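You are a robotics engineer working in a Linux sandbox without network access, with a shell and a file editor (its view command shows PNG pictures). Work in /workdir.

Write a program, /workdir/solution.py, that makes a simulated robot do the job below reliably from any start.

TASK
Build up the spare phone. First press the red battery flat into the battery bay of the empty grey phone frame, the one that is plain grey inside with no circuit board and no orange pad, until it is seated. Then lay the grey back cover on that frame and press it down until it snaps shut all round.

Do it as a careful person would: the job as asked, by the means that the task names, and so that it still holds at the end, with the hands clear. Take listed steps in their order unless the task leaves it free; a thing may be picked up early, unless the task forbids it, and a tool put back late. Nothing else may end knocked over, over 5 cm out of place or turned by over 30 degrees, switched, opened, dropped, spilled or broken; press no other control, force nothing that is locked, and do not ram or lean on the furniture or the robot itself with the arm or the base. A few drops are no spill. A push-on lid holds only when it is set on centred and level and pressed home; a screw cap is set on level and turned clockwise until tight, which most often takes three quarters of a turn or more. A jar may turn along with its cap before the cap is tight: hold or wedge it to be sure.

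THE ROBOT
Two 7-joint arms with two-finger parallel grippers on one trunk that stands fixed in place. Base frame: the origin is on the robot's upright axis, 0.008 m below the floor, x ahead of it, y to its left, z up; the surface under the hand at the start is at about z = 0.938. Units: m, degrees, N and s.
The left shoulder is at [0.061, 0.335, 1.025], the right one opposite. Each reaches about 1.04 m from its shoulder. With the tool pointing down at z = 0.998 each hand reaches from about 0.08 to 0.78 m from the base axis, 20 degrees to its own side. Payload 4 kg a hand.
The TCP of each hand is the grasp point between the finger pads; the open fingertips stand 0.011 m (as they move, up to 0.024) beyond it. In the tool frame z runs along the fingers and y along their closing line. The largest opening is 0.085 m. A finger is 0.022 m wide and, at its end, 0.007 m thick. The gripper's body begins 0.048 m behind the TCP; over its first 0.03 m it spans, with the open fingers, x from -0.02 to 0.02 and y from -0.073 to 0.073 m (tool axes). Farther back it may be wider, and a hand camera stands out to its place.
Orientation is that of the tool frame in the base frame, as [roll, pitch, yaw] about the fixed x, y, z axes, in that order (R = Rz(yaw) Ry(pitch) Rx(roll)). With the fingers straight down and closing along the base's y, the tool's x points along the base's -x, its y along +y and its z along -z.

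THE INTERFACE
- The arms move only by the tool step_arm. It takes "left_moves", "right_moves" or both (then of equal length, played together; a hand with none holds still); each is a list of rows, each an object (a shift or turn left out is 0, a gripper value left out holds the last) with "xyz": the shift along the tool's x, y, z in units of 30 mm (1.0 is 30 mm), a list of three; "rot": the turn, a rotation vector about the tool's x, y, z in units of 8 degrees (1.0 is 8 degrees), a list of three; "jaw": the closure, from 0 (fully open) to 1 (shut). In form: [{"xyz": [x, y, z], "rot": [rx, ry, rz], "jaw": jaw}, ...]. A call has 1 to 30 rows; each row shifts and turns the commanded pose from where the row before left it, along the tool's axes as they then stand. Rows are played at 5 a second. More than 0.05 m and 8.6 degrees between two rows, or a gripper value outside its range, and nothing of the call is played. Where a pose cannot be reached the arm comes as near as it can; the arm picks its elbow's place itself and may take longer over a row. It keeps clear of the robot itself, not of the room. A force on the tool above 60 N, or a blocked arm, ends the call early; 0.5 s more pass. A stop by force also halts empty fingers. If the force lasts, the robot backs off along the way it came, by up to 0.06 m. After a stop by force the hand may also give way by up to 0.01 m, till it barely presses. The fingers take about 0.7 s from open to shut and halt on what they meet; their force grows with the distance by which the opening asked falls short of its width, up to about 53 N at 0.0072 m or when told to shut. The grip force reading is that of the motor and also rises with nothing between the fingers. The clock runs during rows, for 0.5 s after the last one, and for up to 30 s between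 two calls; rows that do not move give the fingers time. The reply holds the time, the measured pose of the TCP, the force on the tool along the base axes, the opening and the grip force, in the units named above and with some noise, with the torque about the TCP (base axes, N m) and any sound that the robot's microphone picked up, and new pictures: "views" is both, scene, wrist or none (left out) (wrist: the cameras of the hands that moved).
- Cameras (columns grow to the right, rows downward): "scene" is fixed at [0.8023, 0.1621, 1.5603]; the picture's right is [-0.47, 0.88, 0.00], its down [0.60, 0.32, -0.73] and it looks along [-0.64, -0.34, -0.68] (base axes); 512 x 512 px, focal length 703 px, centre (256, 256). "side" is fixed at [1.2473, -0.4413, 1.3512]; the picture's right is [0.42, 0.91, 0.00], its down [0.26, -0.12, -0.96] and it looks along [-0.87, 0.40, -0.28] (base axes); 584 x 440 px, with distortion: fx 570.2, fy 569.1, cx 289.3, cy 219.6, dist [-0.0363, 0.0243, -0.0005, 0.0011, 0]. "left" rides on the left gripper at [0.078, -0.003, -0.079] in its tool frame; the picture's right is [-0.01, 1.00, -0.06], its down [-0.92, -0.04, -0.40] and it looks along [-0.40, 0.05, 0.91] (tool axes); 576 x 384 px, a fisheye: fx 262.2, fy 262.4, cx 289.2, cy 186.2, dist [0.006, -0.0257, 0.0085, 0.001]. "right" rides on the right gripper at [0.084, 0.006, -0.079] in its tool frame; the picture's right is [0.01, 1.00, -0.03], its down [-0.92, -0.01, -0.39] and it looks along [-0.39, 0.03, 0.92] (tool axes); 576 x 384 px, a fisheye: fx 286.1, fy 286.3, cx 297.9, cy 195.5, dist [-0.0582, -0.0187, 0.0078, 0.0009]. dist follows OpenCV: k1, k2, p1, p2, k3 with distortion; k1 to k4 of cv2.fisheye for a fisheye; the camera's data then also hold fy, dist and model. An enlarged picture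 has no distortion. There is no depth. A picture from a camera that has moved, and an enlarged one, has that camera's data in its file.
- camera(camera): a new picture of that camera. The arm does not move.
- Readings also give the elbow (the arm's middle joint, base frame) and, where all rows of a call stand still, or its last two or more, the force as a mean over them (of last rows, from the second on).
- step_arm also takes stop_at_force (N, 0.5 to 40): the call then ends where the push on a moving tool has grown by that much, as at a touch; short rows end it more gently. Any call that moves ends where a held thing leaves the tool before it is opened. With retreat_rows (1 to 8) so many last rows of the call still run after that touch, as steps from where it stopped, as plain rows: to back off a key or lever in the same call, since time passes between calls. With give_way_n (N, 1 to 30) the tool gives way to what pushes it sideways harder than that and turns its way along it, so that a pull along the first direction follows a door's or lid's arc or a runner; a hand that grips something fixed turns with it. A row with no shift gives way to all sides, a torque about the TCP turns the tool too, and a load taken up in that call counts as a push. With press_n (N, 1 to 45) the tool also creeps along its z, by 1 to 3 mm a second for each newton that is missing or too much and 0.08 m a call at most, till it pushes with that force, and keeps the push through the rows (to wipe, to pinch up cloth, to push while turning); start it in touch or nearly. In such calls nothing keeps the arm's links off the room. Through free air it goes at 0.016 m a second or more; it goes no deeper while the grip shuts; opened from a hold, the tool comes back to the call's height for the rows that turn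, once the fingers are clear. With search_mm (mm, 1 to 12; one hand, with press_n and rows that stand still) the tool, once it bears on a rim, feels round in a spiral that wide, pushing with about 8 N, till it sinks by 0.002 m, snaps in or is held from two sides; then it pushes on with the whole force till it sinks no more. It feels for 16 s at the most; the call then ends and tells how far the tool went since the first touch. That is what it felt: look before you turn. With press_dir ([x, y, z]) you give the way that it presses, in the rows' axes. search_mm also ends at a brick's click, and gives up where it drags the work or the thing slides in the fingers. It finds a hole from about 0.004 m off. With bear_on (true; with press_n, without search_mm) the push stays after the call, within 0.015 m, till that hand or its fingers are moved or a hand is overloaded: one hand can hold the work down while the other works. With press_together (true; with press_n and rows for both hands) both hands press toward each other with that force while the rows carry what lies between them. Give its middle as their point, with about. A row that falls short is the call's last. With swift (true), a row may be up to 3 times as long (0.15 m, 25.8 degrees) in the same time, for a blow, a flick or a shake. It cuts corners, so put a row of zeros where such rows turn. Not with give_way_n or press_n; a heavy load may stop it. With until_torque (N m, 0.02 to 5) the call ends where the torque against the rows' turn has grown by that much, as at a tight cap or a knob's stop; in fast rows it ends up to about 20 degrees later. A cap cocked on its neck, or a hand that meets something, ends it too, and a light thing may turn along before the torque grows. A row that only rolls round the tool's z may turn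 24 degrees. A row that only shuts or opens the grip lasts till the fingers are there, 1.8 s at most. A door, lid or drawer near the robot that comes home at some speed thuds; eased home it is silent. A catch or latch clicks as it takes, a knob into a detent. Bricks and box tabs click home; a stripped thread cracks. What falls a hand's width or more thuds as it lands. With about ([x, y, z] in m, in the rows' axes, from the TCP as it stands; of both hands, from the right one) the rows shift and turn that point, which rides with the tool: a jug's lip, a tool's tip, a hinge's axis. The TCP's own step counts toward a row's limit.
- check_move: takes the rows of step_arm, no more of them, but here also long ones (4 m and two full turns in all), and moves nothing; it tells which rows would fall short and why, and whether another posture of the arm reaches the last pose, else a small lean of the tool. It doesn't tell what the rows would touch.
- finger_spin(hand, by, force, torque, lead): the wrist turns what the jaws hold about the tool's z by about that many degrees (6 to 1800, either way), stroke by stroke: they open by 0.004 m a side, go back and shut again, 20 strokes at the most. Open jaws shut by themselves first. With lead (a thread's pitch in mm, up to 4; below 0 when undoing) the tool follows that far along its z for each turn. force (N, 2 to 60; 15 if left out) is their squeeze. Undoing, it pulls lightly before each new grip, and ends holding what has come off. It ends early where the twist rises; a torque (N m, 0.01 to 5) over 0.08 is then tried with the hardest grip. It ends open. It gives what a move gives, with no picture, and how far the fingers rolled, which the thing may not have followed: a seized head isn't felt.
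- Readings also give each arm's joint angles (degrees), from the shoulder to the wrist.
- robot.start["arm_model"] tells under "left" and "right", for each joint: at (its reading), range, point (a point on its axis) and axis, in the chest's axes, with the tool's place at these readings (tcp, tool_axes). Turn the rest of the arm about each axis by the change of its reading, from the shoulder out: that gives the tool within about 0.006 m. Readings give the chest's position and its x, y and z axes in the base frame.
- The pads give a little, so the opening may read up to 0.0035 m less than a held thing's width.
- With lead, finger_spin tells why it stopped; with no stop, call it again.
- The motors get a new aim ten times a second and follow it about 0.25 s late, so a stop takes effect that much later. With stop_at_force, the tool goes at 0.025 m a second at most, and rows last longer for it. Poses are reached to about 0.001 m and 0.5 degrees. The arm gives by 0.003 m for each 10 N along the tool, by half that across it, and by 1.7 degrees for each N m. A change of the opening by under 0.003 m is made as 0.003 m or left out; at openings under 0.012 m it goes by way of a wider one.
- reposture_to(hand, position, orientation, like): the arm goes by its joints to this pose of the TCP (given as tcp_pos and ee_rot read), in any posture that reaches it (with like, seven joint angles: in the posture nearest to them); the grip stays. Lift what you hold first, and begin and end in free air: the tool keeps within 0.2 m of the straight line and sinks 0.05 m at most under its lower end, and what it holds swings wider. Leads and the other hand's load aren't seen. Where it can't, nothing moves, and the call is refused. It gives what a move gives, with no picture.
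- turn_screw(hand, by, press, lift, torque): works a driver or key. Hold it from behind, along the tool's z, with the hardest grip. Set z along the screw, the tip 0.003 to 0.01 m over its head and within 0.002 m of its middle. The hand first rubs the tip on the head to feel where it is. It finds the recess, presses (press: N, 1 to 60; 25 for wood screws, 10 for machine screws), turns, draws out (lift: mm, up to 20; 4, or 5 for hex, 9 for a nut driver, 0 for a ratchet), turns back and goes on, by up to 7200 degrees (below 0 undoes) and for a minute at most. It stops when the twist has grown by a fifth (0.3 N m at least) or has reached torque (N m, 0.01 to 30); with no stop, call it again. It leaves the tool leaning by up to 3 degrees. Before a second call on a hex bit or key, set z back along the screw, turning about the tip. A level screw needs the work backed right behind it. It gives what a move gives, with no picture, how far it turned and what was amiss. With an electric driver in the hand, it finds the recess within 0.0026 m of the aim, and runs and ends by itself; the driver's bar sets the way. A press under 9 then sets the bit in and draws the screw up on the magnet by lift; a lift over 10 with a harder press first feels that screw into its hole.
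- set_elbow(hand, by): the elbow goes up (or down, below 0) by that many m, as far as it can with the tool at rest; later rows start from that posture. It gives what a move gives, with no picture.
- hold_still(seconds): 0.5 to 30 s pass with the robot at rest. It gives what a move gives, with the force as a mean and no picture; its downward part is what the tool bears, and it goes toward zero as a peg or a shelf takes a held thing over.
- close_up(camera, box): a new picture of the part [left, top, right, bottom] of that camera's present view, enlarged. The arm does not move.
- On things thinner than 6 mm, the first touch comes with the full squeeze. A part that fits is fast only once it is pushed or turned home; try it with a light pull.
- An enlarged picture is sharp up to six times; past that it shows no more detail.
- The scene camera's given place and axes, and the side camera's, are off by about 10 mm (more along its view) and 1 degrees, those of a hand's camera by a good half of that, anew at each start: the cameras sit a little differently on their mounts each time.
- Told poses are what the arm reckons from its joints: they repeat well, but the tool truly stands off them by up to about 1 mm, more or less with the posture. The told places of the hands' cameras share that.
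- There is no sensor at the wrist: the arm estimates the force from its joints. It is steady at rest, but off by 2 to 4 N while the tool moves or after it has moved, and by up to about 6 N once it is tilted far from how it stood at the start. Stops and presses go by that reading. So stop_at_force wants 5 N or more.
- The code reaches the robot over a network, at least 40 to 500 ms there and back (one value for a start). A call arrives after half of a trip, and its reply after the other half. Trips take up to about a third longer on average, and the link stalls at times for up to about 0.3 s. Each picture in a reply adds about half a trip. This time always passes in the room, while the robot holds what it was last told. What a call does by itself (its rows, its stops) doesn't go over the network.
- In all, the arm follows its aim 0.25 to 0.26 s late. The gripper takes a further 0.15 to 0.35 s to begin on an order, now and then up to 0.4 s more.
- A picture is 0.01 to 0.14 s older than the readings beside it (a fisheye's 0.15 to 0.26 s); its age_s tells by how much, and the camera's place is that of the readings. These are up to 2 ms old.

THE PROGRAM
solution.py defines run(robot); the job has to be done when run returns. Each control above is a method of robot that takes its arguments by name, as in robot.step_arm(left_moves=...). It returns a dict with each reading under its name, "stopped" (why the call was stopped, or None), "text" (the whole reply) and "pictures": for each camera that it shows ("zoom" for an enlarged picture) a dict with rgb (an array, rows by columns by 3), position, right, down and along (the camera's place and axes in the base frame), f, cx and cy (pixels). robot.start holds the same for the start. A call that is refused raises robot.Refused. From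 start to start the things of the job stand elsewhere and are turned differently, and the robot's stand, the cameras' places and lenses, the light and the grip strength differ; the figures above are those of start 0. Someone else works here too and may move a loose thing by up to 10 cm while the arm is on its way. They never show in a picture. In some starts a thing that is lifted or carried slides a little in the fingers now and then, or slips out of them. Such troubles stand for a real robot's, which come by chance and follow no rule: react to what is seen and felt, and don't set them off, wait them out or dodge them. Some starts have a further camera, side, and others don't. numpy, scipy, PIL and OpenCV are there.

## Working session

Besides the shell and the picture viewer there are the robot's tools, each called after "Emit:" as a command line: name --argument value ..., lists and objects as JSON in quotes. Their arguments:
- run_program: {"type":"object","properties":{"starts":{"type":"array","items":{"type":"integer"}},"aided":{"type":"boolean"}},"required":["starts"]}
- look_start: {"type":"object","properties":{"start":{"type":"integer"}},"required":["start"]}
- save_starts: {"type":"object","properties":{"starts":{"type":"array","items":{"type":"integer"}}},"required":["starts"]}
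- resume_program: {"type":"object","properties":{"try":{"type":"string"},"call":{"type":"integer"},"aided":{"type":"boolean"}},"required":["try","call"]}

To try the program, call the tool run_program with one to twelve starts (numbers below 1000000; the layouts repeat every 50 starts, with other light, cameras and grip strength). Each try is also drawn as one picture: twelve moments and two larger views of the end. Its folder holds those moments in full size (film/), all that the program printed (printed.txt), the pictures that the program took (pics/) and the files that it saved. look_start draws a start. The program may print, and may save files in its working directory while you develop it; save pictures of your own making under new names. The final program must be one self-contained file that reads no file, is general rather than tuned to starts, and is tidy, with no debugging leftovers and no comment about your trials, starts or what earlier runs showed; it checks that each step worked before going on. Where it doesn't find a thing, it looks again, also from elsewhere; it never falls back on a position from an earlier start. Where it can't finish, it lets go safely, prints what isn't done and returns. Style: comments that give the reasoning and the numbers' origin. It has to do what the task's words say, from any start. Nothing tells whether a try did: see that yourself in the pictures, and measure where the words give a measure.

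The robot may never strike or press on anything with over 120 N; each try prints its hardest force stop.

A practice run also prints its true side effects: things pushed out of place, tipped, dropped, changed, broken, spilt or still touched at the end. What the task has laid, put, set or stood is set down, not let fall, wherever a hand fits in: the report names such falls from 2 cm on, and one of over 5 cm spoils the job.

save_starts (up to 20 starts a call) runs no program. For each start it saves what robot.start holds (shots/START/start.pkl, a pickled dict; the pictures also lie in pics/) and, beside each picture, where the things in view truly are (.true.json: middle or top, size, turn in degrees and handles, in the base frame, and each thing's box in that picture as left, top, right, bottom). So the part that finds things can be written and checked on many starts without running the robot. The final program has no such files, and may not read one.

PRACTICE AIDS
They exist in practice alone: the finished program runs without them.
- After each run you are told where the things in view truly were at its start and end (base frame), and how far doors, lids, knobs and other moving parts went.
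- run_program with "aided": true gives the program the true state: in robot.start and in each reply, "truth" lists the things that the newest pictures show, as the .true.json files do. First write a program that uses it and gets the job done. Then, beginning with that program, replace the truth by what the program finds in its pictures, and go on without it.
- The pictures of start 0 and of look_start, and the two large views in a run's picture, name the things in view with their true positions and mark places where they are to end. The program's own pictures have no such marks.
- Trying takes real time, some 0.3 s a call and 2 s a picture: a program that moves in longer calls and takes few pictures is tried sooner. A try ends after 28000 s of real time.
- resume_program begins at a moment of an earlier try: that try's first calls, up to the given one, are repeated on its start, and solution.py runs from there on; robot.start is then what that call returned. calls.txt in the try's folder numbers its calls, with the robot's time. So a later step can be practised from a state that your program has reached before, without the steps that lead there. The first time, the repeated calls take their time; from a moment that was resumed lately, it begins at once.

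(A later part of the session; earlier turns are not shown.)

View /workdir/pics/m_scene.png

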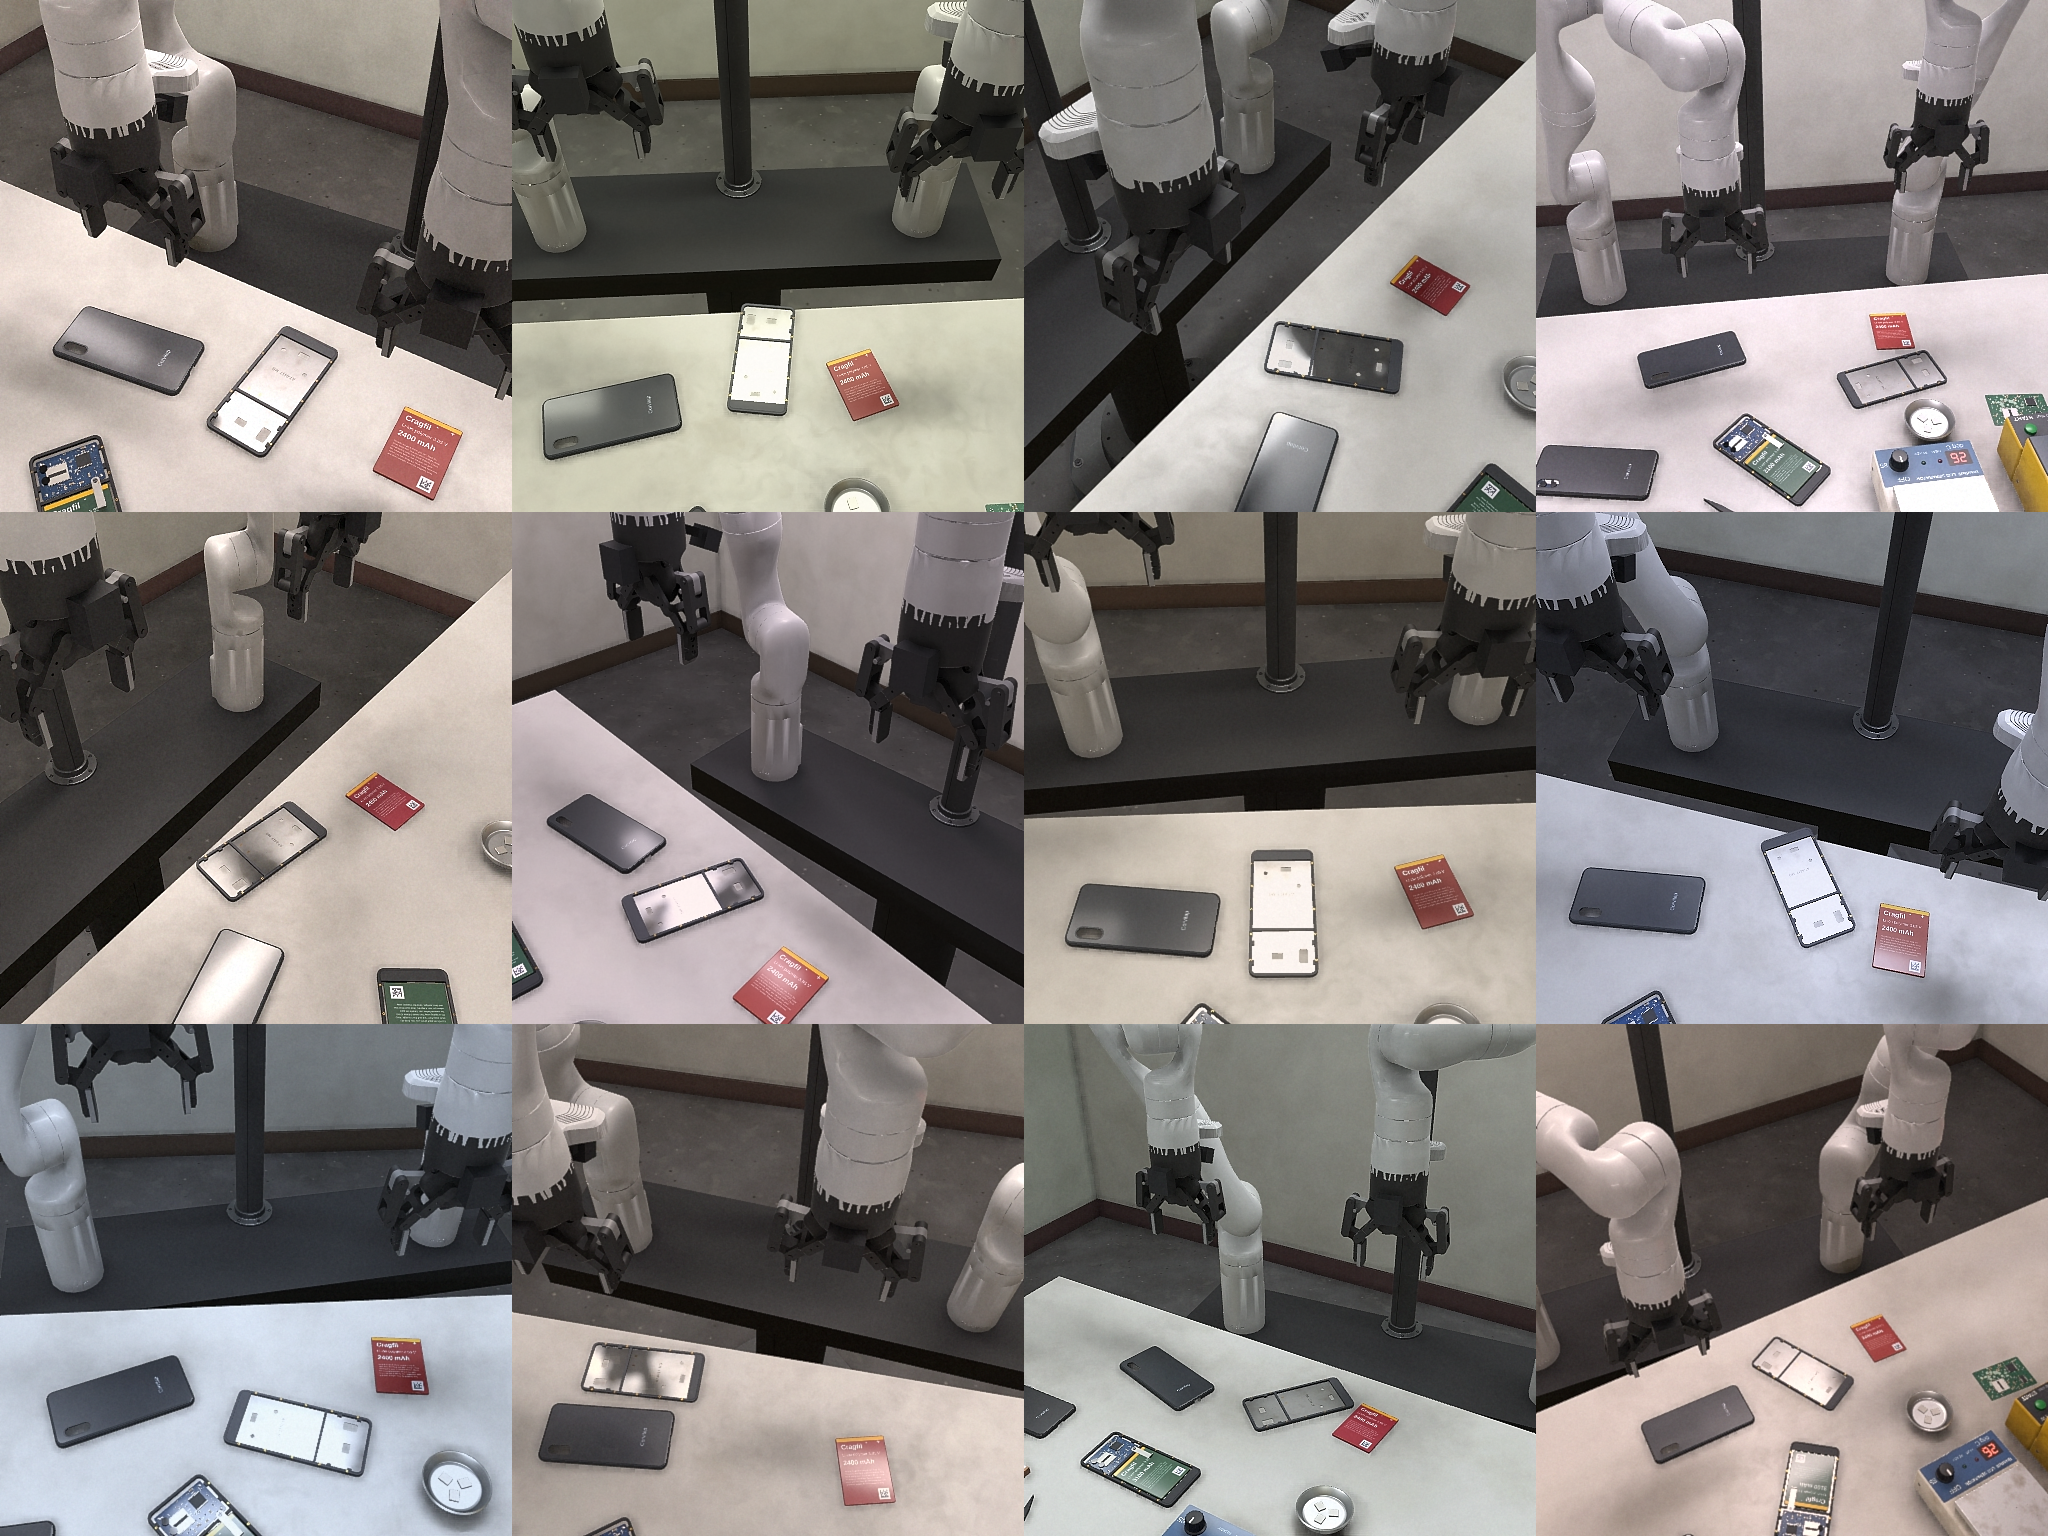

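View /workdir/pics/m_left.png

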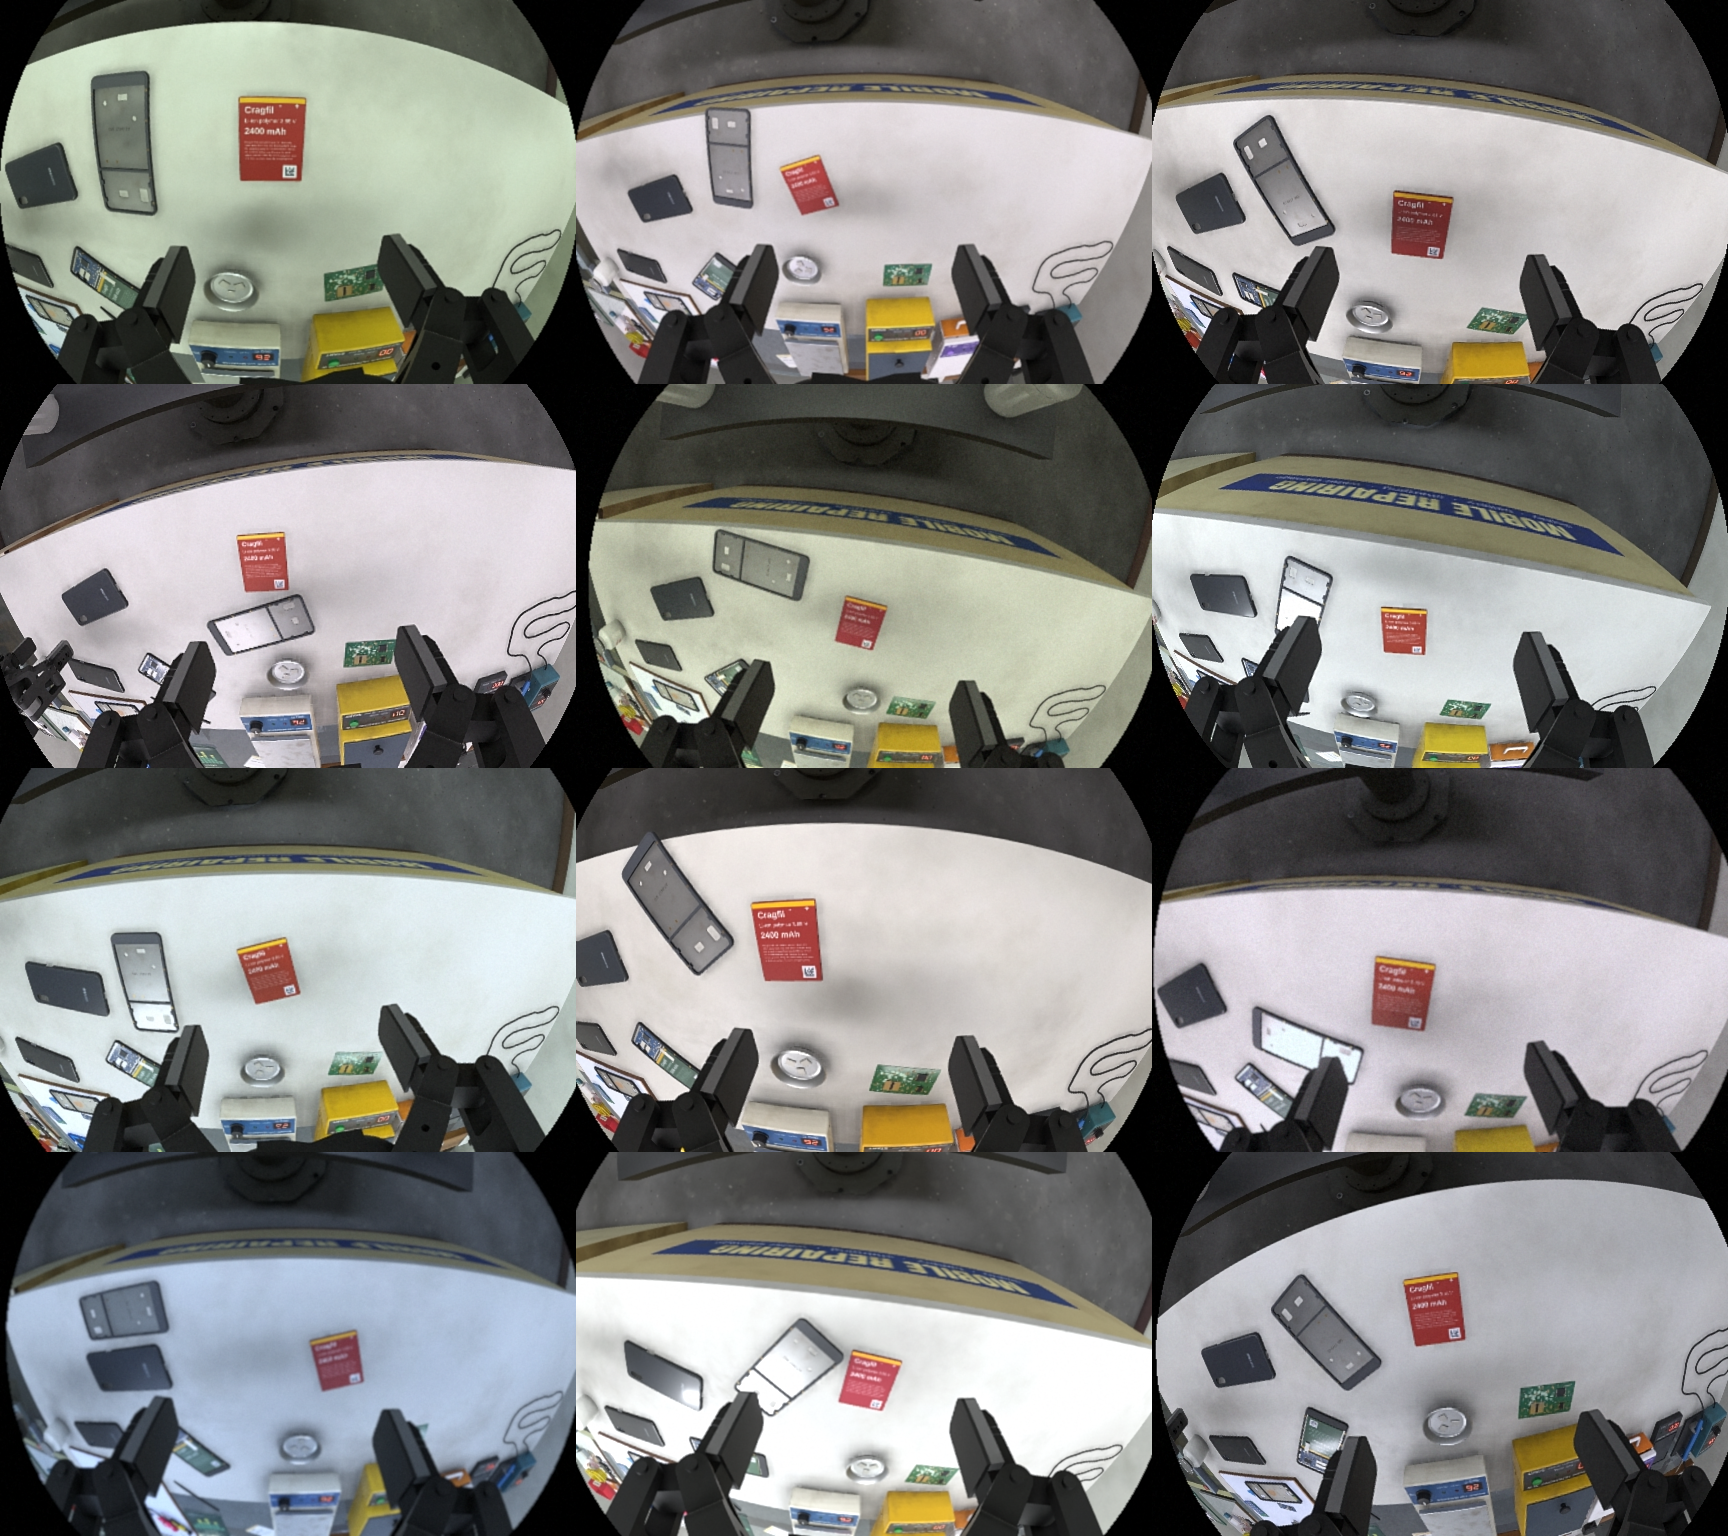

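View /workdir/pics/m_right.png

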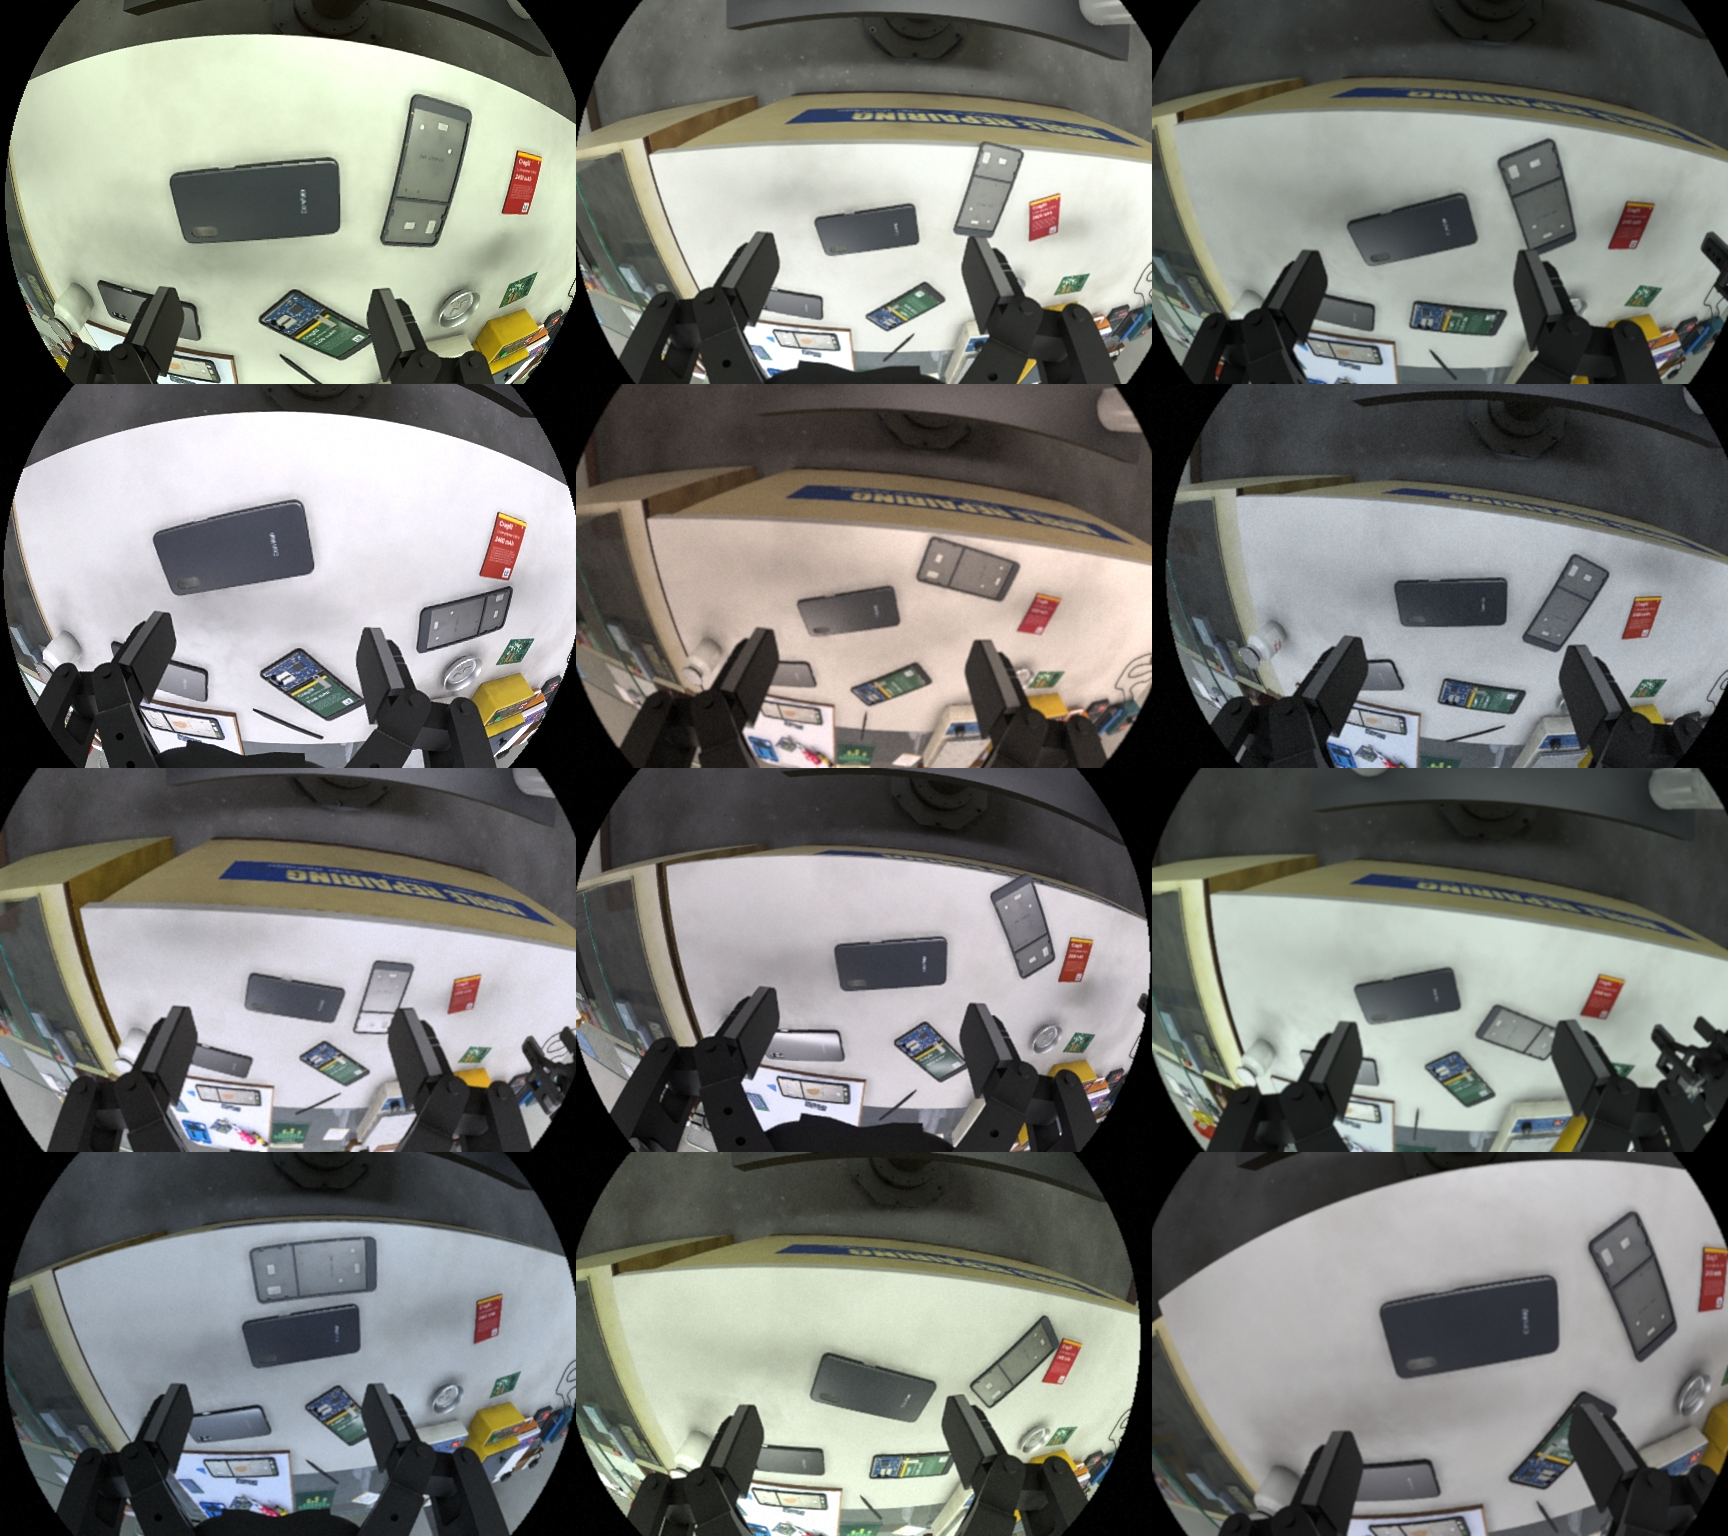

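```bash
cd /workdir; cat > lib0.py <<'E'
import numpy as np, cv2, pickle
from scipy.spatial.transform import Rotation as Rot
def down(yaw):
    return Rot.from_euler('xyz',[180,0,yaw],degrees=True).as_matrix()
class R:
    def __init__(s,robot):
        s.r=robot; s.last=robot.start; s.log=[]
        s.cmd={h:s.pose(h) for h in ('left','right')}
    def pose(s,h,rep=None):
        rep=rep or s.last
        return np.array(rep[h+'_tcp_pos'],float), Rot.from_euler('xyz',rep[h+'_ee_rot'],degrees=True).as_matrix()
    def rows(s,h,p,Rm,jaw=None,step=0.03,astep=8,frm=None):
        p0,R0=frm or s.pose(h)
        p=np.array(p,float)
        rv=Rot.from_matrix(R0.T@Rm).as_rotvec()
        n=max(1,int(np.ceil(np.linalg.norm(p-p0)/step)),int(np.ceil(np.degrees(np.linalg.norm(rv))/astep)))
        out=[];Rc=R0
        for i in range(n):
            row={'xyz':list(map(float,Rc.T@(p-p0)/n/0.03)),'rot':list(map(float,np.degrees(rv)/n/8))}
            if jaw is not None: row['jaw']=jaw
            out.append(row); Rc=Rc@Rot.from_rotvec(rv/n).as_matrix()
        return out
    def step(s,h,rows,**k):
        s.last=s.r.step_arm(**{h+'_moves':rows},**k); return s.last
    def go(s,h,p,Rm,jaw=None,step=0.03,**k):
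        rows=s.rows(h,p,Rm,jaw,step)
        for i in range(0,len(rows),30):
            s.step(h,rows[i:i+30],**k)
        s.show(h,'go %s'%np.round(p,4))
        return s.last
    def show(s,h,t=''):
        l=s.last
        print(t,'| t',l['t'],l[h+'_tcp_pos'],l[h+'_ee_rot'],'F',l[h+'_ft_force'],'w',l[h+'_gripper_width'],l[h+'_gripper_force'],l[h+'_joint angles'],l['stopped'],[ (k,v) for k,v in l.items() if 'sound' in k or 'hear' in k])
    def pic(s,cam,tag):
        rep=s.r.camera(camera=cam); s.log.append((tag,rep,dict((k,v) for k,v in s.last.items() if k!='pictures'))); return rep['pictures'][cam]
    def zoom(s,cam,box,tag):
        rep=s.r.close_up(camera=cam,box=[int(b) for b in box]); s.log.append((tag,rep,dict((k,v) for k,v in s.last.items() if k!='pictures'))); return rep['pictures']['zoom']
    def save(s):
        pickle.dump(s.log,open('log.pkl','wb'))
def project(pic,P):
    P=np.atleast_2d(P)-pic['position']
    c=np.stack([P@pic['right'],P@pic['down'],P@pic['along']],1)
    if pic.get('model')=='fisheye':
        r=np.hypot(c[:,0],c[:,1]); th=np.arctan2(r,c[:,2]); k=pic['dist']
        td=th*(1+k[0]*th**2+k[1]*th**4+k[2]*th**6+k[3]*th**8)
        xy=c[:,:2]*(td/np.maximum(r,1e-12))[:,None]
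    else: xy=c[:,:2]/c[:,2:]
    return xy*[pic['f'],pic.get('fy',pic['f'])]+[pic['cx'],pic['cy']]
E
cat lib0.py > solution.py; cat >> solution.py <<'E'
def run(robot):
    r=R(robot)
    T={t['name']:t for t in robot.start['truth']}
    fr=T['spare phone frame']; print(fr)
    c=np.array(fr['centre'])
    r.go('right',[0.40,-0.33,1.12],down(180))
    r.go('left',[c[0]+0.045,c[1],c[2]+0.06],down(180))
    print(r.last['text'])
    p=r.pic('left','frame')
    print(r.log[-1][1]['text'], r.log[-1][1].keys())
    uv=project(p,c)[0]
    z=r.zoom('left',[uv[0]-150,uv[1]-150,uv[0]+150,uv[1]+150],'frame_all')
    print({k:(v.shape if k=='rgb' else v) for k,v in z.items()}); print(r.log[-1][1]['text'])
    for dx in (-0.055,0,0.055):
        uv=project(p,c+[dx,0,0])[0]
        z=r.zoom('left',[uv[0]-90,uv[1]-60,uv[0]+90,uv[1]+60],'frame%d'%(dx*1000))
        print({k:(v.shape if k=='rgb' else v) for k,v in z.items()})
    c=np.array(T['red phone battery']['centre'])
    r.go('left',[c[0]+0.0,c[1],c[2]+0.05],down(180))
    p=r.pic('left','bat'); uv=project(p,c)[0]
    z=r.zoom('left',[uv[0]-90,uv[1]-90,uv[0]+90,uv[1]+90],'bat')
    c=np.array(T['grey back cover']['centre'])
    r.go('right',[c[0]+0.0,c[1],c[2]+0.06],down(180))
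    p=r.pic('right','cov'); uv=project(p,c)[0]
    z=r.zoom('right',[uv[0]-170,uv[1]-100,uv[0]+170,uv[1]+100],'cov')
    print(robot.check_move(right_moves=[{'rot':[0,0,10]}]))
    print(robot.check_move(right_moves=[{'rot':[0,0,-10]}]))
    r.go('right',[0.40,-0.33,1.12],down(180))
    r.go('left',[0.40,0.33,1.12],down(180))
    s=robot.start['pictures']['side']
    for n in ['spare phone frame','grey back cover','customer phone','black phone under repair']:
        uv=project(s,T[n]['centre'])[0]
        r.zoom('side',[uv[0]-70,uv[1]-45,uv[0]+70,min(439,uv[1]+45)],n)
    r.save()
E
```

```text
(no output)
```

Emit:
run_program --starts '[0]' --aided true

```text
start 0: the program crashed; ended at 4 s after 4 calls; force stops 0; side effects: none; picture: runs/002_start0/film.png
truly, at the start (base frame, m): spare phone frame middle [0.42, -0.027, 0.941], turned -96.0 degrees; grey back cover middle [0.446, -0.195, 0.941], turned -175.0 degrees; red phone battery middle [0.425, 0.13, 0.94], turned 87.0 degrees; scrap shield can middle [0.603, 0.082, 0.946], turned 106.0 degrees; scrap shield can middle [0.598, 0.063, 0.946], turned -134.0 degrees; steel scrap dish middle [0.606, 0.071, 0.947], turned 106.0 degrees; battery bracket middle [0.603, -0.119, 0.945], turned to 0.0 degrees (shut 0.0, open 95.0); scrap shield can middle [0.617, 0.069, 0.946], turned -14.0 degrees; black phone under repair middle [0.625, -0.123, 0.941], turned 139.0 degrees; corroded green board middle [0.62, 0.233, 0.939], turned -174.0 degrees; green phone battery middle [0.638, -0.108, 0.942], turned 139.0 degrees; cleaner start button middle [0.705, 0.197, 1.011], slid to -0.0 (shut 0.0, open 0.003); phone power key middle [0.57, -0.377, 0.941], slid to -0.0 (shut 0.0, open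 0.001); black back cover middle [0.609, -0.361, 0.942], turned 173.0 degrees; hot plate dial middle [0.706, 0.025, 0.996], turned to 0.0 degrees (shut 0.0, open 90.0); customer phone middle [0.609, -0.361, 0.941], turned 173.0 degrees
truly, at the end (base frame, m): spare phone frame middle [0.42, -0.027, 0.941], turned -96.0 degrees; scrap shield can middle [0.598, 0.063, 0.946], turned -134.0 degrees; red phone battery middle [0.425, 0.13, 0.94], turned 87.0 degrees; battery bracket middle [0.603, -0.119, 0.945], turned to 0.0 degrees (shut 0.0, open 95.0); grey back cover middle [0.446, -0.195, 0.941], turned -175.0 degrees; steel scrap dish middle [0.606, 0.071, 0.947], turned 106.0 degrees; scrap shield can middle [0.603, 0.082, 0.946], turned 106.0 degrees; scrap shield can middle [0.617, 0.069, 0.946], turned -14.0 degrees; black phone under repair middle [0.625, -0.123, 0.941], turned 139.0 degrees; green phone battery middle [0.638, -0.108, 0.942], turned 139.0 degrees; hot plate dial middle [0.706, 0.025, 0.996], turned to 0.0 degrees (shut 0.0, open 90.0); phone power key middle [0.57, -0.377, 0.941], slid to -0.0 (shut 0.0, open 0.001); black back cover middle [0.609, -0.361, 0.942], turned 173.0 degrees; customer phone middle [0.609, -0.361, 0.941], turned 173.0 degrees; alcohol dispenser dish middle [0.61, -0.499, 1.023], slid to -0.0 (shut 0.0, open 0.005); black spudger middle [0.742, -0.141, 0.94], turned 122.0 degrees
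truly, parts that move: battery bracket turns from 0 (shut) to 95 (open) degrees: 0 at the start, 0 to 0 on the way, 0 at the end; cleaner start button slides from 0 (shut) to 3 (open) mm: -0 at the start, -0 to -0 on the way, -0 at the end; phone power key slides from 0 (shut) to 1 (open) mm: -0 at the start, -0 to -0 on the way, -0 at the end; hot plate dial turns from 0 (shut) to 90 (open) degrees: 0 at the start, 0 to 0 on the way, 0 at the end; alcohol dispenser dish slides from 0 (shut) to 5 (open) mm: -0 at the start, -0 to -0 on the way, -0 at the end
{'name': 'spare phone frame', 'centre': [0.42, -0.027, 0.941], 'size': [0.072, 0.154, 0.006], 'yaw': -96.0, 'tilt': 0, 'foot_top_z': [0.938, 0.943]}
go [ 0.4  -0.33  1.12] | t 1.9 [0.3996, -0.3303, 1.1201] [179.8, 0.0, 179.9] F [1.3, 2.0, -0.4] w 0.0852 0.0 [-49.5, 8.1, -56.4, 87.9, 6.5, 87.6, 173.0] None []
go [ 0.465 -0.027  1.001] | t 3.9 [0.4653, -0.0274, 1.0006] [179.9, -0.1, 180.0] F [0.6, -0.7, 0.8] w 0.0852 0.1 [27.8, 36.3, -26.1, 67.5, 15.4, 79.7, 127.8] None []
t: 3.9
left_tcp_pos: [0.4653, -0.0274, 1.0006]
left_ee_rot: [179.9, -0.1, 180.0]
left_ft_force: [0.6, -0.7, 0.8]
left_torque: [0.19, 0.17, -0.05]
left_gripper_width: 0.0852
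left_gripper_force: 0.1
left_joint angles: [27.8, 36.3, -26.1, 67.5, 15.4, 79.7, 127.8]
left_elbow: [0.2809, 0.2201, 1.3661]
right_tcp_pos: [0.3997, -0.3299, 1.1202]
right_ee_rot: [180.0, -0.1, 179.9]
right_ft_force: [1.6, 1.8, -0.4]
right_torque: [-0.23, 0.29, -0.05]
right_gripper_width: 0.0852
right_gripper_force: 0.1
right_joint angles: [-49.2, 8.2, -56.5, 87.9, 6.7, 87.7, 172.6]
right_elbow: [0.0888, -0.377, 1.4419]
left joints allow a turn about the tool's z of: [70.0, -350.0]
chest position: [-0.0001, 0.0001, 1.025]
chest axes: [[1.0, 0.0, 0.0], [0.0, 1.0, 0.0], [0.0, 0.0, 1.0]]
taken dict_keys(['stopped', 'text', 'taken', 'truth', 'pictures'])
Traceback (most recent call last):
  File "solution.py", line 60, in run
    z=r.zoom('left',[uv[0]-150,uv[1]-150,uv[0]+150,uv[1]+150],'frame_all')
  File "solution.py", line 37, in zoom
    rep=s.r.close_up(camera=cam,box=[int(b) for b in box]); s.log.append((tag,rep,dict((k,v) for k,v in s.last.items() if k!='pictures'))); return rep['pictures']['zoom']
Refused: -7 is not a number from 0 to 384
```

```bash
cd /workdir; sed -i 's/box=\[int(b) for b in box\]/box=[int(b) for b in np.clip(box,0,list(s.r.start["pictures"][cam]["rgb"].shape[1::-1])*2)]/' lib0.py solution.py; sed -i 's/c\[0\]+0.045,c\[1\],c\[2\]+0.06/c[0]+0.03,c[1],c[2]+0.06/' solution.py
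```

```text
(no output)
```

Emit:
run_program --starts '[0]' --aided true

```text
start 0: the program ran to its end; ended at 17 s after 21 calls; force stops 0; side effects: none; picture: runs/003_start0/film.png
truly, at the start (base frame, m): spare phone frame middle [0.42, -0.027, 0.941], turned -96.0 degrees; grey back cover middle [0.446, -0.195, 0.941], turned -175.0 degrees; red phone battery middle [0.425, 0.13, 0.94], turned 87.0 degrees; scrap shield can middle [0.603, 0.082, 0.946], turned 106.0 degrees; scrap shield can middle [0.598, 0.063, 0.946], turned -134.0 degrees; steel scrap dish middle [0.606, 0.071, 0.947], turned 106.0 degrees; battery bracket middle [0.603, -0.119, 0.945], turned to 0.0 degrees (shut 0.0, open 95.0); scrap shield can middle [0.617, 0.069, 0.946], turned -14.0 degrees; black phone under repair middle [0.625, -0.123, 0.941], turned 139.0 degrees; corroded green board middle [0.62, 0.233, 0.939], turned -174.0 degrees; green phone battery middle [0.638, -0.108, 0.942], turned 139.0 degrees; cleaner start button middle [0.705, 0.197, 1.011], slid to -0.0 (shut 0.0, open 0.003); phone power key middle [0.57, -0.377, 0.941], slid to -0.0 (shut 0.0, open 0.001); black back cover middle [0.609, -0.361, 0.942], turned 173.0 degrees; hot plate dial middle [0.706, 0.025, 0.996], turned to 0.0 degrees (shut 0.0, open 90.0); customer phone middle [0.609, -0.361, 0.941], turned 173.0 degrees
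truly, at the end (base frame, m): spare phone frame middle [0.42, -0.027, 0.941], turned -96.0 degrees; grey back cover middle [0.446, -0.195, 0.941], turned -175.0 degrees; red phone battery middle [0.425, 0.13, 0.94], turned 87.0 degrees; black back cover middle [0.609, -0.361, 0.942], turned 173.0 degrees; customer phone middle [0.609, -0.361, 0.941], turned 173.0 degrees; alcohol dispenser dish middle [0.61, -0.499, 1.023], slid to -0.0 (shut 0.0, open 0.005); corroded green board middle [0.62, 0.233, 0.939], turned -174.0 degrees; alcohol dispenser middle [0.61, -0.499, 0.977], turned 94.0 degrees; bracket screw middle [0.593, -0.13, 0.946], turned to 0.0 degrees (shut 0.0, open 720.0); battery bracket middle [0.603, -0.119, 0.945], turned to 0.0 degrees (shut 0.0, open 95.0); cleaner start button middle [0.705, 0.197, 1.011], slid to -0.0 (shut 0.0, open 0.003); black phone under repair middle [0.625, -0.123, 0.941], turned 139.0 degrees; coin vibration motor middle [0.711, -0.287, 0.952], turned 179.0 degrees; scrap shield can middle [0.603, 0.082, 0.946], turned 106.0 degrees; small steel strip middle [0.728, -0.288, 0.952], turned 179.0 degrees; green phone battery middle [0.638, -0.108, 0.942], turned 139.0 degrees
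truly, parts that move: battery bracket turns from 0 (shut) to 95 (open) degrees: 0 at the start, 0 to 0 on the way, 0 at the end; cleaner start button slides from 0 (shut) to 3 (open) mm: -0 at the start, -0 to -0 on the way, -0 at the end; phone power key slides from 0 (shut) to 1 (open) mm: -0 at the start, -0 to -0 on the way, -0 at the end; hot plate dial turns from 0 (shut) to 90 (open) degrees: 0 at the start, 0 to 0 on the way, 0 at the end; alcohol dispenser dish slides from 0 (shut) to 5 (open) mm: -0 at the start, -0 to -0 on the way, -0 at the end; bracket screw turns from 0 (shut) to 720 (open) degrees: 0 at the start, 0 to 0 on the way, 0 at the end
0.076, 0.158, 0.007], 'yaw': -175.0, 'tilt': 0, 'foot_top_z': [0.938, 0.945]}, {'name': 'bracket screw', 'centre': [0.593, -0.13, 0.946], 'moves': 'turns', 'axis': [0.0, 0.0, 1.0], 'pivot': [0.593, -0.13, 0.944], 'now': 0.0, 'shut_open': [0.0, 720.0]}, {'name': 'battery bracket', 'centre': [0.603, -0.119, 0.945], 'handles': [[0.612, -0.108, 0.947]], 'moves': 'turns', 'axis': [0.0, 0.0, -1.0], 'pivot': [0.593, -0.13, 0.944], 'now': 0.0, 'shut_open': [0.0, 95.0]}, {'name': 'scrap shield can', 'centre': [0.603, 0.082, 0.946], 'size': [0.012, 0.01, 0.003], 'yaw': 106.0, 'tilt': 0, 'foot_top_z': [0.945, 0.948]}, {'name': 'scrap shield can', 'centre': [0.598, 0.063, 0.946], 'size': [0.012, 0.01, 0.003], 'yaw': -134.0, 'tilt': 0, 'foot_top_z': [0.945, 0.948]}, {'name': 'steel scrap dish', 'centre': [0.606, 0.071, 0.947], 'size': [0.07, 0.068, 0.019], 'yaw': 106.0, 'tilt': 0, 'foot_top_z': [0.938, 0.957]}, {'name': 'black phone under repair', 'centre': [0.625, -0.123, 0.941], 'size': [0.072, 0.154, 0.007], 'yaw': 139.0, 'tilt': 0, 'foot_top_z': [0.938, 0.945]}, {'name': 'scrap shield can', 'centre': [0.617, 0.069, 0.946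], 'size': [0.012, 0.01, 0.003], 'yaw': -14.0, 'tilt': 0, 'foot_top_z': [0.945, 0.948]}, {'name': 'green phone battery', 'centre': [0.638, -0.108, 0.942], 'size': [0.061, 0.082, 0.004], 'yaw': 139.0, 'tilt': 0, 'foot_top_z': [0.94, 0.943]}, {'name': 'corroded green board', 'centre': [0.62, 0.233, 0.939], 'size': [0.056, 0.085, 0.003], 'yaw': -174.0, 'tilt': 0, 'foot_top_z': [0.938, 0.94]}, {'name': 'phone power key', 'centre': [0.57, -0.377, 0.941], 'handles': [[0.568, -0.376, 0.941]], 'moves': 'slides', 'axis': [0.99, -0.12, 0.0], 'now': -0.0, 'shut_open': [0.0, 0.001]}, {'name': 'black back cover', 'centre': [0.609, -0.361, 0.942], 'size': [0.076, 0.158, 0.007], 'yaw': 173.0, 'tilt': 0, 'foot_top_z': [0.938, 0.945]}, {'name': 'customer phone', 'centre': [0.609, -0.361, 0.941], 'size': [0.072, 0.154, 0.006], 'yaw': 173.0, 'tilt': 0, 'foot_top_z': [0.938, 0.943]}, {'name': 'coin vibration motor', 'centre': [0.711, -0.287, 0.952], 'size': [0.007, 0.007, 0.001], 'yaw': 179.0, 'tilt': 0, 'foot_top_z': [0.951, 0.953]}], 'pictures': {}}
go [ 0.4  -0.33  1.12] | t 13.1 [0.4002, -0.3315, 1.1205] [179.8, 0.2, -180.0] F [0.7, 1.3, -1.8] w 0.0852 0.3 [-49.7, 7.9, -56.3, 88.0, 6.4, 87.4, 173.3] None []
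go [0.4  0.33 1.12] | t 15.9 [0.3985, 0.3304, 1.1195] [-179.8, 0.3, -179.7] F [3.2, -0.8, 0.3] w 0.0852 0.1 [-42.2, 6.0, -46.6, 88.6, 4.2, 86.9, 175.3] None []
```

```bash
cd /workdir/runs/003_start0; ls . pics; cut -c1-500 printed.txt | tail -22; cat calls.txt | cut -c1-200
```

```text
.:
calls.txt
film
film.png
log.pkl
pics
printed.txt
solution.py

pics:
000_left.json
000_left.png
000_right.json
000_right.png
000_scene.json
000_scene.png
000_side.json
000_side.png
003_left.json
003_left.png
004_zoom.json
004_zoom.png
005_zoom.json
005_zoom.png
006_zoom.json
006_zoom.png
007_zoom.json
007_zoom.png
010_left.json
010_left.png
011_zoom.json
011_zoom.png
013_right.json
013_right.png
014_zoom.json
014_zoom.png
021_zoom.json
021_zoom.png
022_zoom.json
022_zoom.png
023_zoom.json
023_zoom.png
024_zoom.json
024_zoom.png
right_ee_rot: [180.0, -0.1, 179.9]
right_ft_force: [1.1, 1.8, -0.7]
right_torque: [-0.26, 0.23, -0.08]
right_gripper_width: 0.0852
right_gripper_force: 0.1
right_joint angles: [-49.2, 8.2, -56.5, 87.9, 6.8, 87.7, 172.6]
right_elbow: [0.0888, -0.377, 1.4419]
left joints allow a turn about the tool's z of: [70.0, -350.0]
chest position: [-0.0001, 0.0001, 1.025]
chest axes: [[1.0, 0.0, 0.0], [0.0, 1.0, 0.0], [0.0, 0.0, 1.0]]
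taken dict_keys(['stopped', 'text', 'taken', 'truth', 'pictures'])
{'position': array([ 0.3697, -0.0296,  1.0783]), 'right': array([0.0144, 0.998 , 0.0625]), 'down': array([ 0.9154, -0.0384,  0.4008]), 'along': array([ 0.4024,  0.0514, -0.914 ]), 'f': 370.1, 'cx': 311.6, 'cy': 328.9, 'age_s': 0.252, 'rgb': (576, 576, 3)}
1.41 times; it has an f, cx and cy of its own
{'position': array([ 0.3697, -0.0295,  1.0784]), 'right': array([0.0144, 0.998 , 0.0623]), 'down': array([ 0.9154, -0.0383,  0.4009]), 'along': array([ 0.4025,  0.0513, -0.914 ]), 'f': 664.7, 'cx': 331.2, 'cy': 651.5, 'age_s': 0.231, 'rgb': (576, 576, 3)}
{'position': array([ 0.3697, -0.0295,  1.0785]), 'right': array([0.0145, 0.998 , 0.0622]), 'down': array([ 0.9153, -0.0383,  0.4011]), 'along': array([ 0.4027,  0.0512, -0.9139]), 'f': 781.0, 'cx': 319.7, 'cy': 341.4, 'age_s': 0.254, 'rgb': (576, 576, 3)}
{'position': array([ 0.3697, -0.0295,  1.0785]), 'right': array([0.0144, 0.998 , 0.0623]), 'down': array([ 0.9152, -0.0383,  0.4012]), 'along': array([ 0.4028,  0.0512, -0.9139]), 'f': 741.1, 'cx': 313.1, 'cy': 86.3, 'age_s': 0.247, 'rgb': (576, 576, 3)}
go [0.425 0.13  0.99 ] | t 7.3 [0.4252, 0.1305, 0.9904] [-179.8, 0.0, 179.9] F [0.6, 0.9, 1.0] w 0.0852 0.1 [7.4, 20.3, -28.7, 95.2, 10.3, 67.1, 141.5] None []
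go [ 0.446 -0.195  1.001] | t 10.1 [0.4456, -0.1946, 1.0009] [-179.9, -0.2, 179.9] F [0.3, 0.2, -0.1] w 0.0852 0.0 [-17.8, 24.8, -53.3, 94.4, 20.8, 71.5, 140.2] None []
{'stopped': None, 'text': 'every row is in reach', 'every row is in reach': '', 'truth': [{'name': 'spare phone frame', 'centre': [0.42, -0.027, 0.941], 'size': [0.072, 0.154, 0.006], 'yaw': -96.0, 'tilt': 0, 'foot_top_z': [0.938, 0.943]}, {'name': 'red phone battery', 'centre': [0.425, 0.13, 0.94], 'size': [0.061, 0.082, 0.004], 'yaw': 87.0, 'tilt': 0, 'foot_top_z': [0.938, 0.941]}, {'name': 'grey back cover', 'centre': [0.446, -0.195, 0.941], 'size': [0.076, 0.158, 0.007], 'yaw': -175.0, 'tilt
{'stopped': None, 'text': 'every row is in reach', 'every row is in reach': '', 'truth': [{'name': 'spare phone frame', 'centre': [0.42, -0.027, 0.941], 'size': [0.072, 0.154, 0.006], 'yaw': -96.0, 'tilt': 0, 'foot_top_z': [0.938, 0.943]}, {'name': 'red phone battery', 'centre': [0.425, 0.13, 0.94], 'size': [0.061, 0.082, 0.004], 'yaw': 87.0, 'tilt': 0, 'foot_top_z': [0.938, 0.941]}, {'name': 'grey back cover', 'centre': [0.446, -0.195, 0.941], 'size': [0.076, 0.158, 0.007], 'yaw': -175.0, 'tilt
go [ 0.4  -0.33  1.12] | t 13.1 [0.4002, -0.3315, 1.1205] [179.8, 0.2, -180.0] F [0.7, 1.3, -1.8] w 0.0852 0.3 [-49.7, 7.9, -56.3, 88.0, 6.4, 87.4, 173.3] None []
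go [0.4  0.33 1.12] | t 15.9 [0.3985, 0.3304, 1.1195] [-179.8, 0.3, -179.7] F [3.2, -0.8, 0.3] w 0.0852 0.1 [-42.2, 6.0, -46.6, 88.6, 4.2, 86.9, 175.3] None []
1 1.9 s step_arm
2 3.9 s step_arm
3 4.1 s camera
4 4.4 s close_up
5 4.7 s close_up
6 5.0 s close_up
7 5.3 s close_up
8 7.3 s step_arm
9 7.5 s camera
10 7.8 s close_up
11 10.1 s step_arm
12 10.3 s camera
13 10.6 s close_up
14 10.9 s check_move
15 11.1 s check_move
16 13.1 s step_arm
17 15.9 s step_arm
18 16.1 s close_up
19 16.4 s close_up
20 16.6 s close_up
21 16.9 s close_up
```

```bash
cd /workdir; cat > mont.py <<'E'
import sys, numpy as np
from PIL import Image
def mont(fs,out,c=3,sz=None):
    ims=[Image.open(f).convert('RGB') if isinstance(f,str) else Image.fromarray(f).convert('RGB') for f in fs]
    if sz: ims=[i.resize((sz,int(i.height*sz/i.width))) for i in ims]
    w=max(i.width for i in ims); h=max(i.height for i in ims)
    M=Image.new('RGB',(w*min(c,len(ims)),h*((len(ims)+c-1)//c)))
    for k,i in enumerate(ims): M.paste(i,((k%c)*w,(k//c)*h))
    M.save(out)
if __name__=='__main__': mont(sys.argv[3:],sys.argv[1],int(sys.argv[2]))
E
cd runs/003_start0/pics; python3 /workdir/mont.py /workdir/pics/a.png 3 004_zoom.png 005_zoom.png 006_zoom.png 007_zoom.png 011_zoom.png 014_zoom.png;  python3 /workdir/mont.py /workdir/pics/b.png 2 02?_zoom.png
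```

```text
(no output)
```

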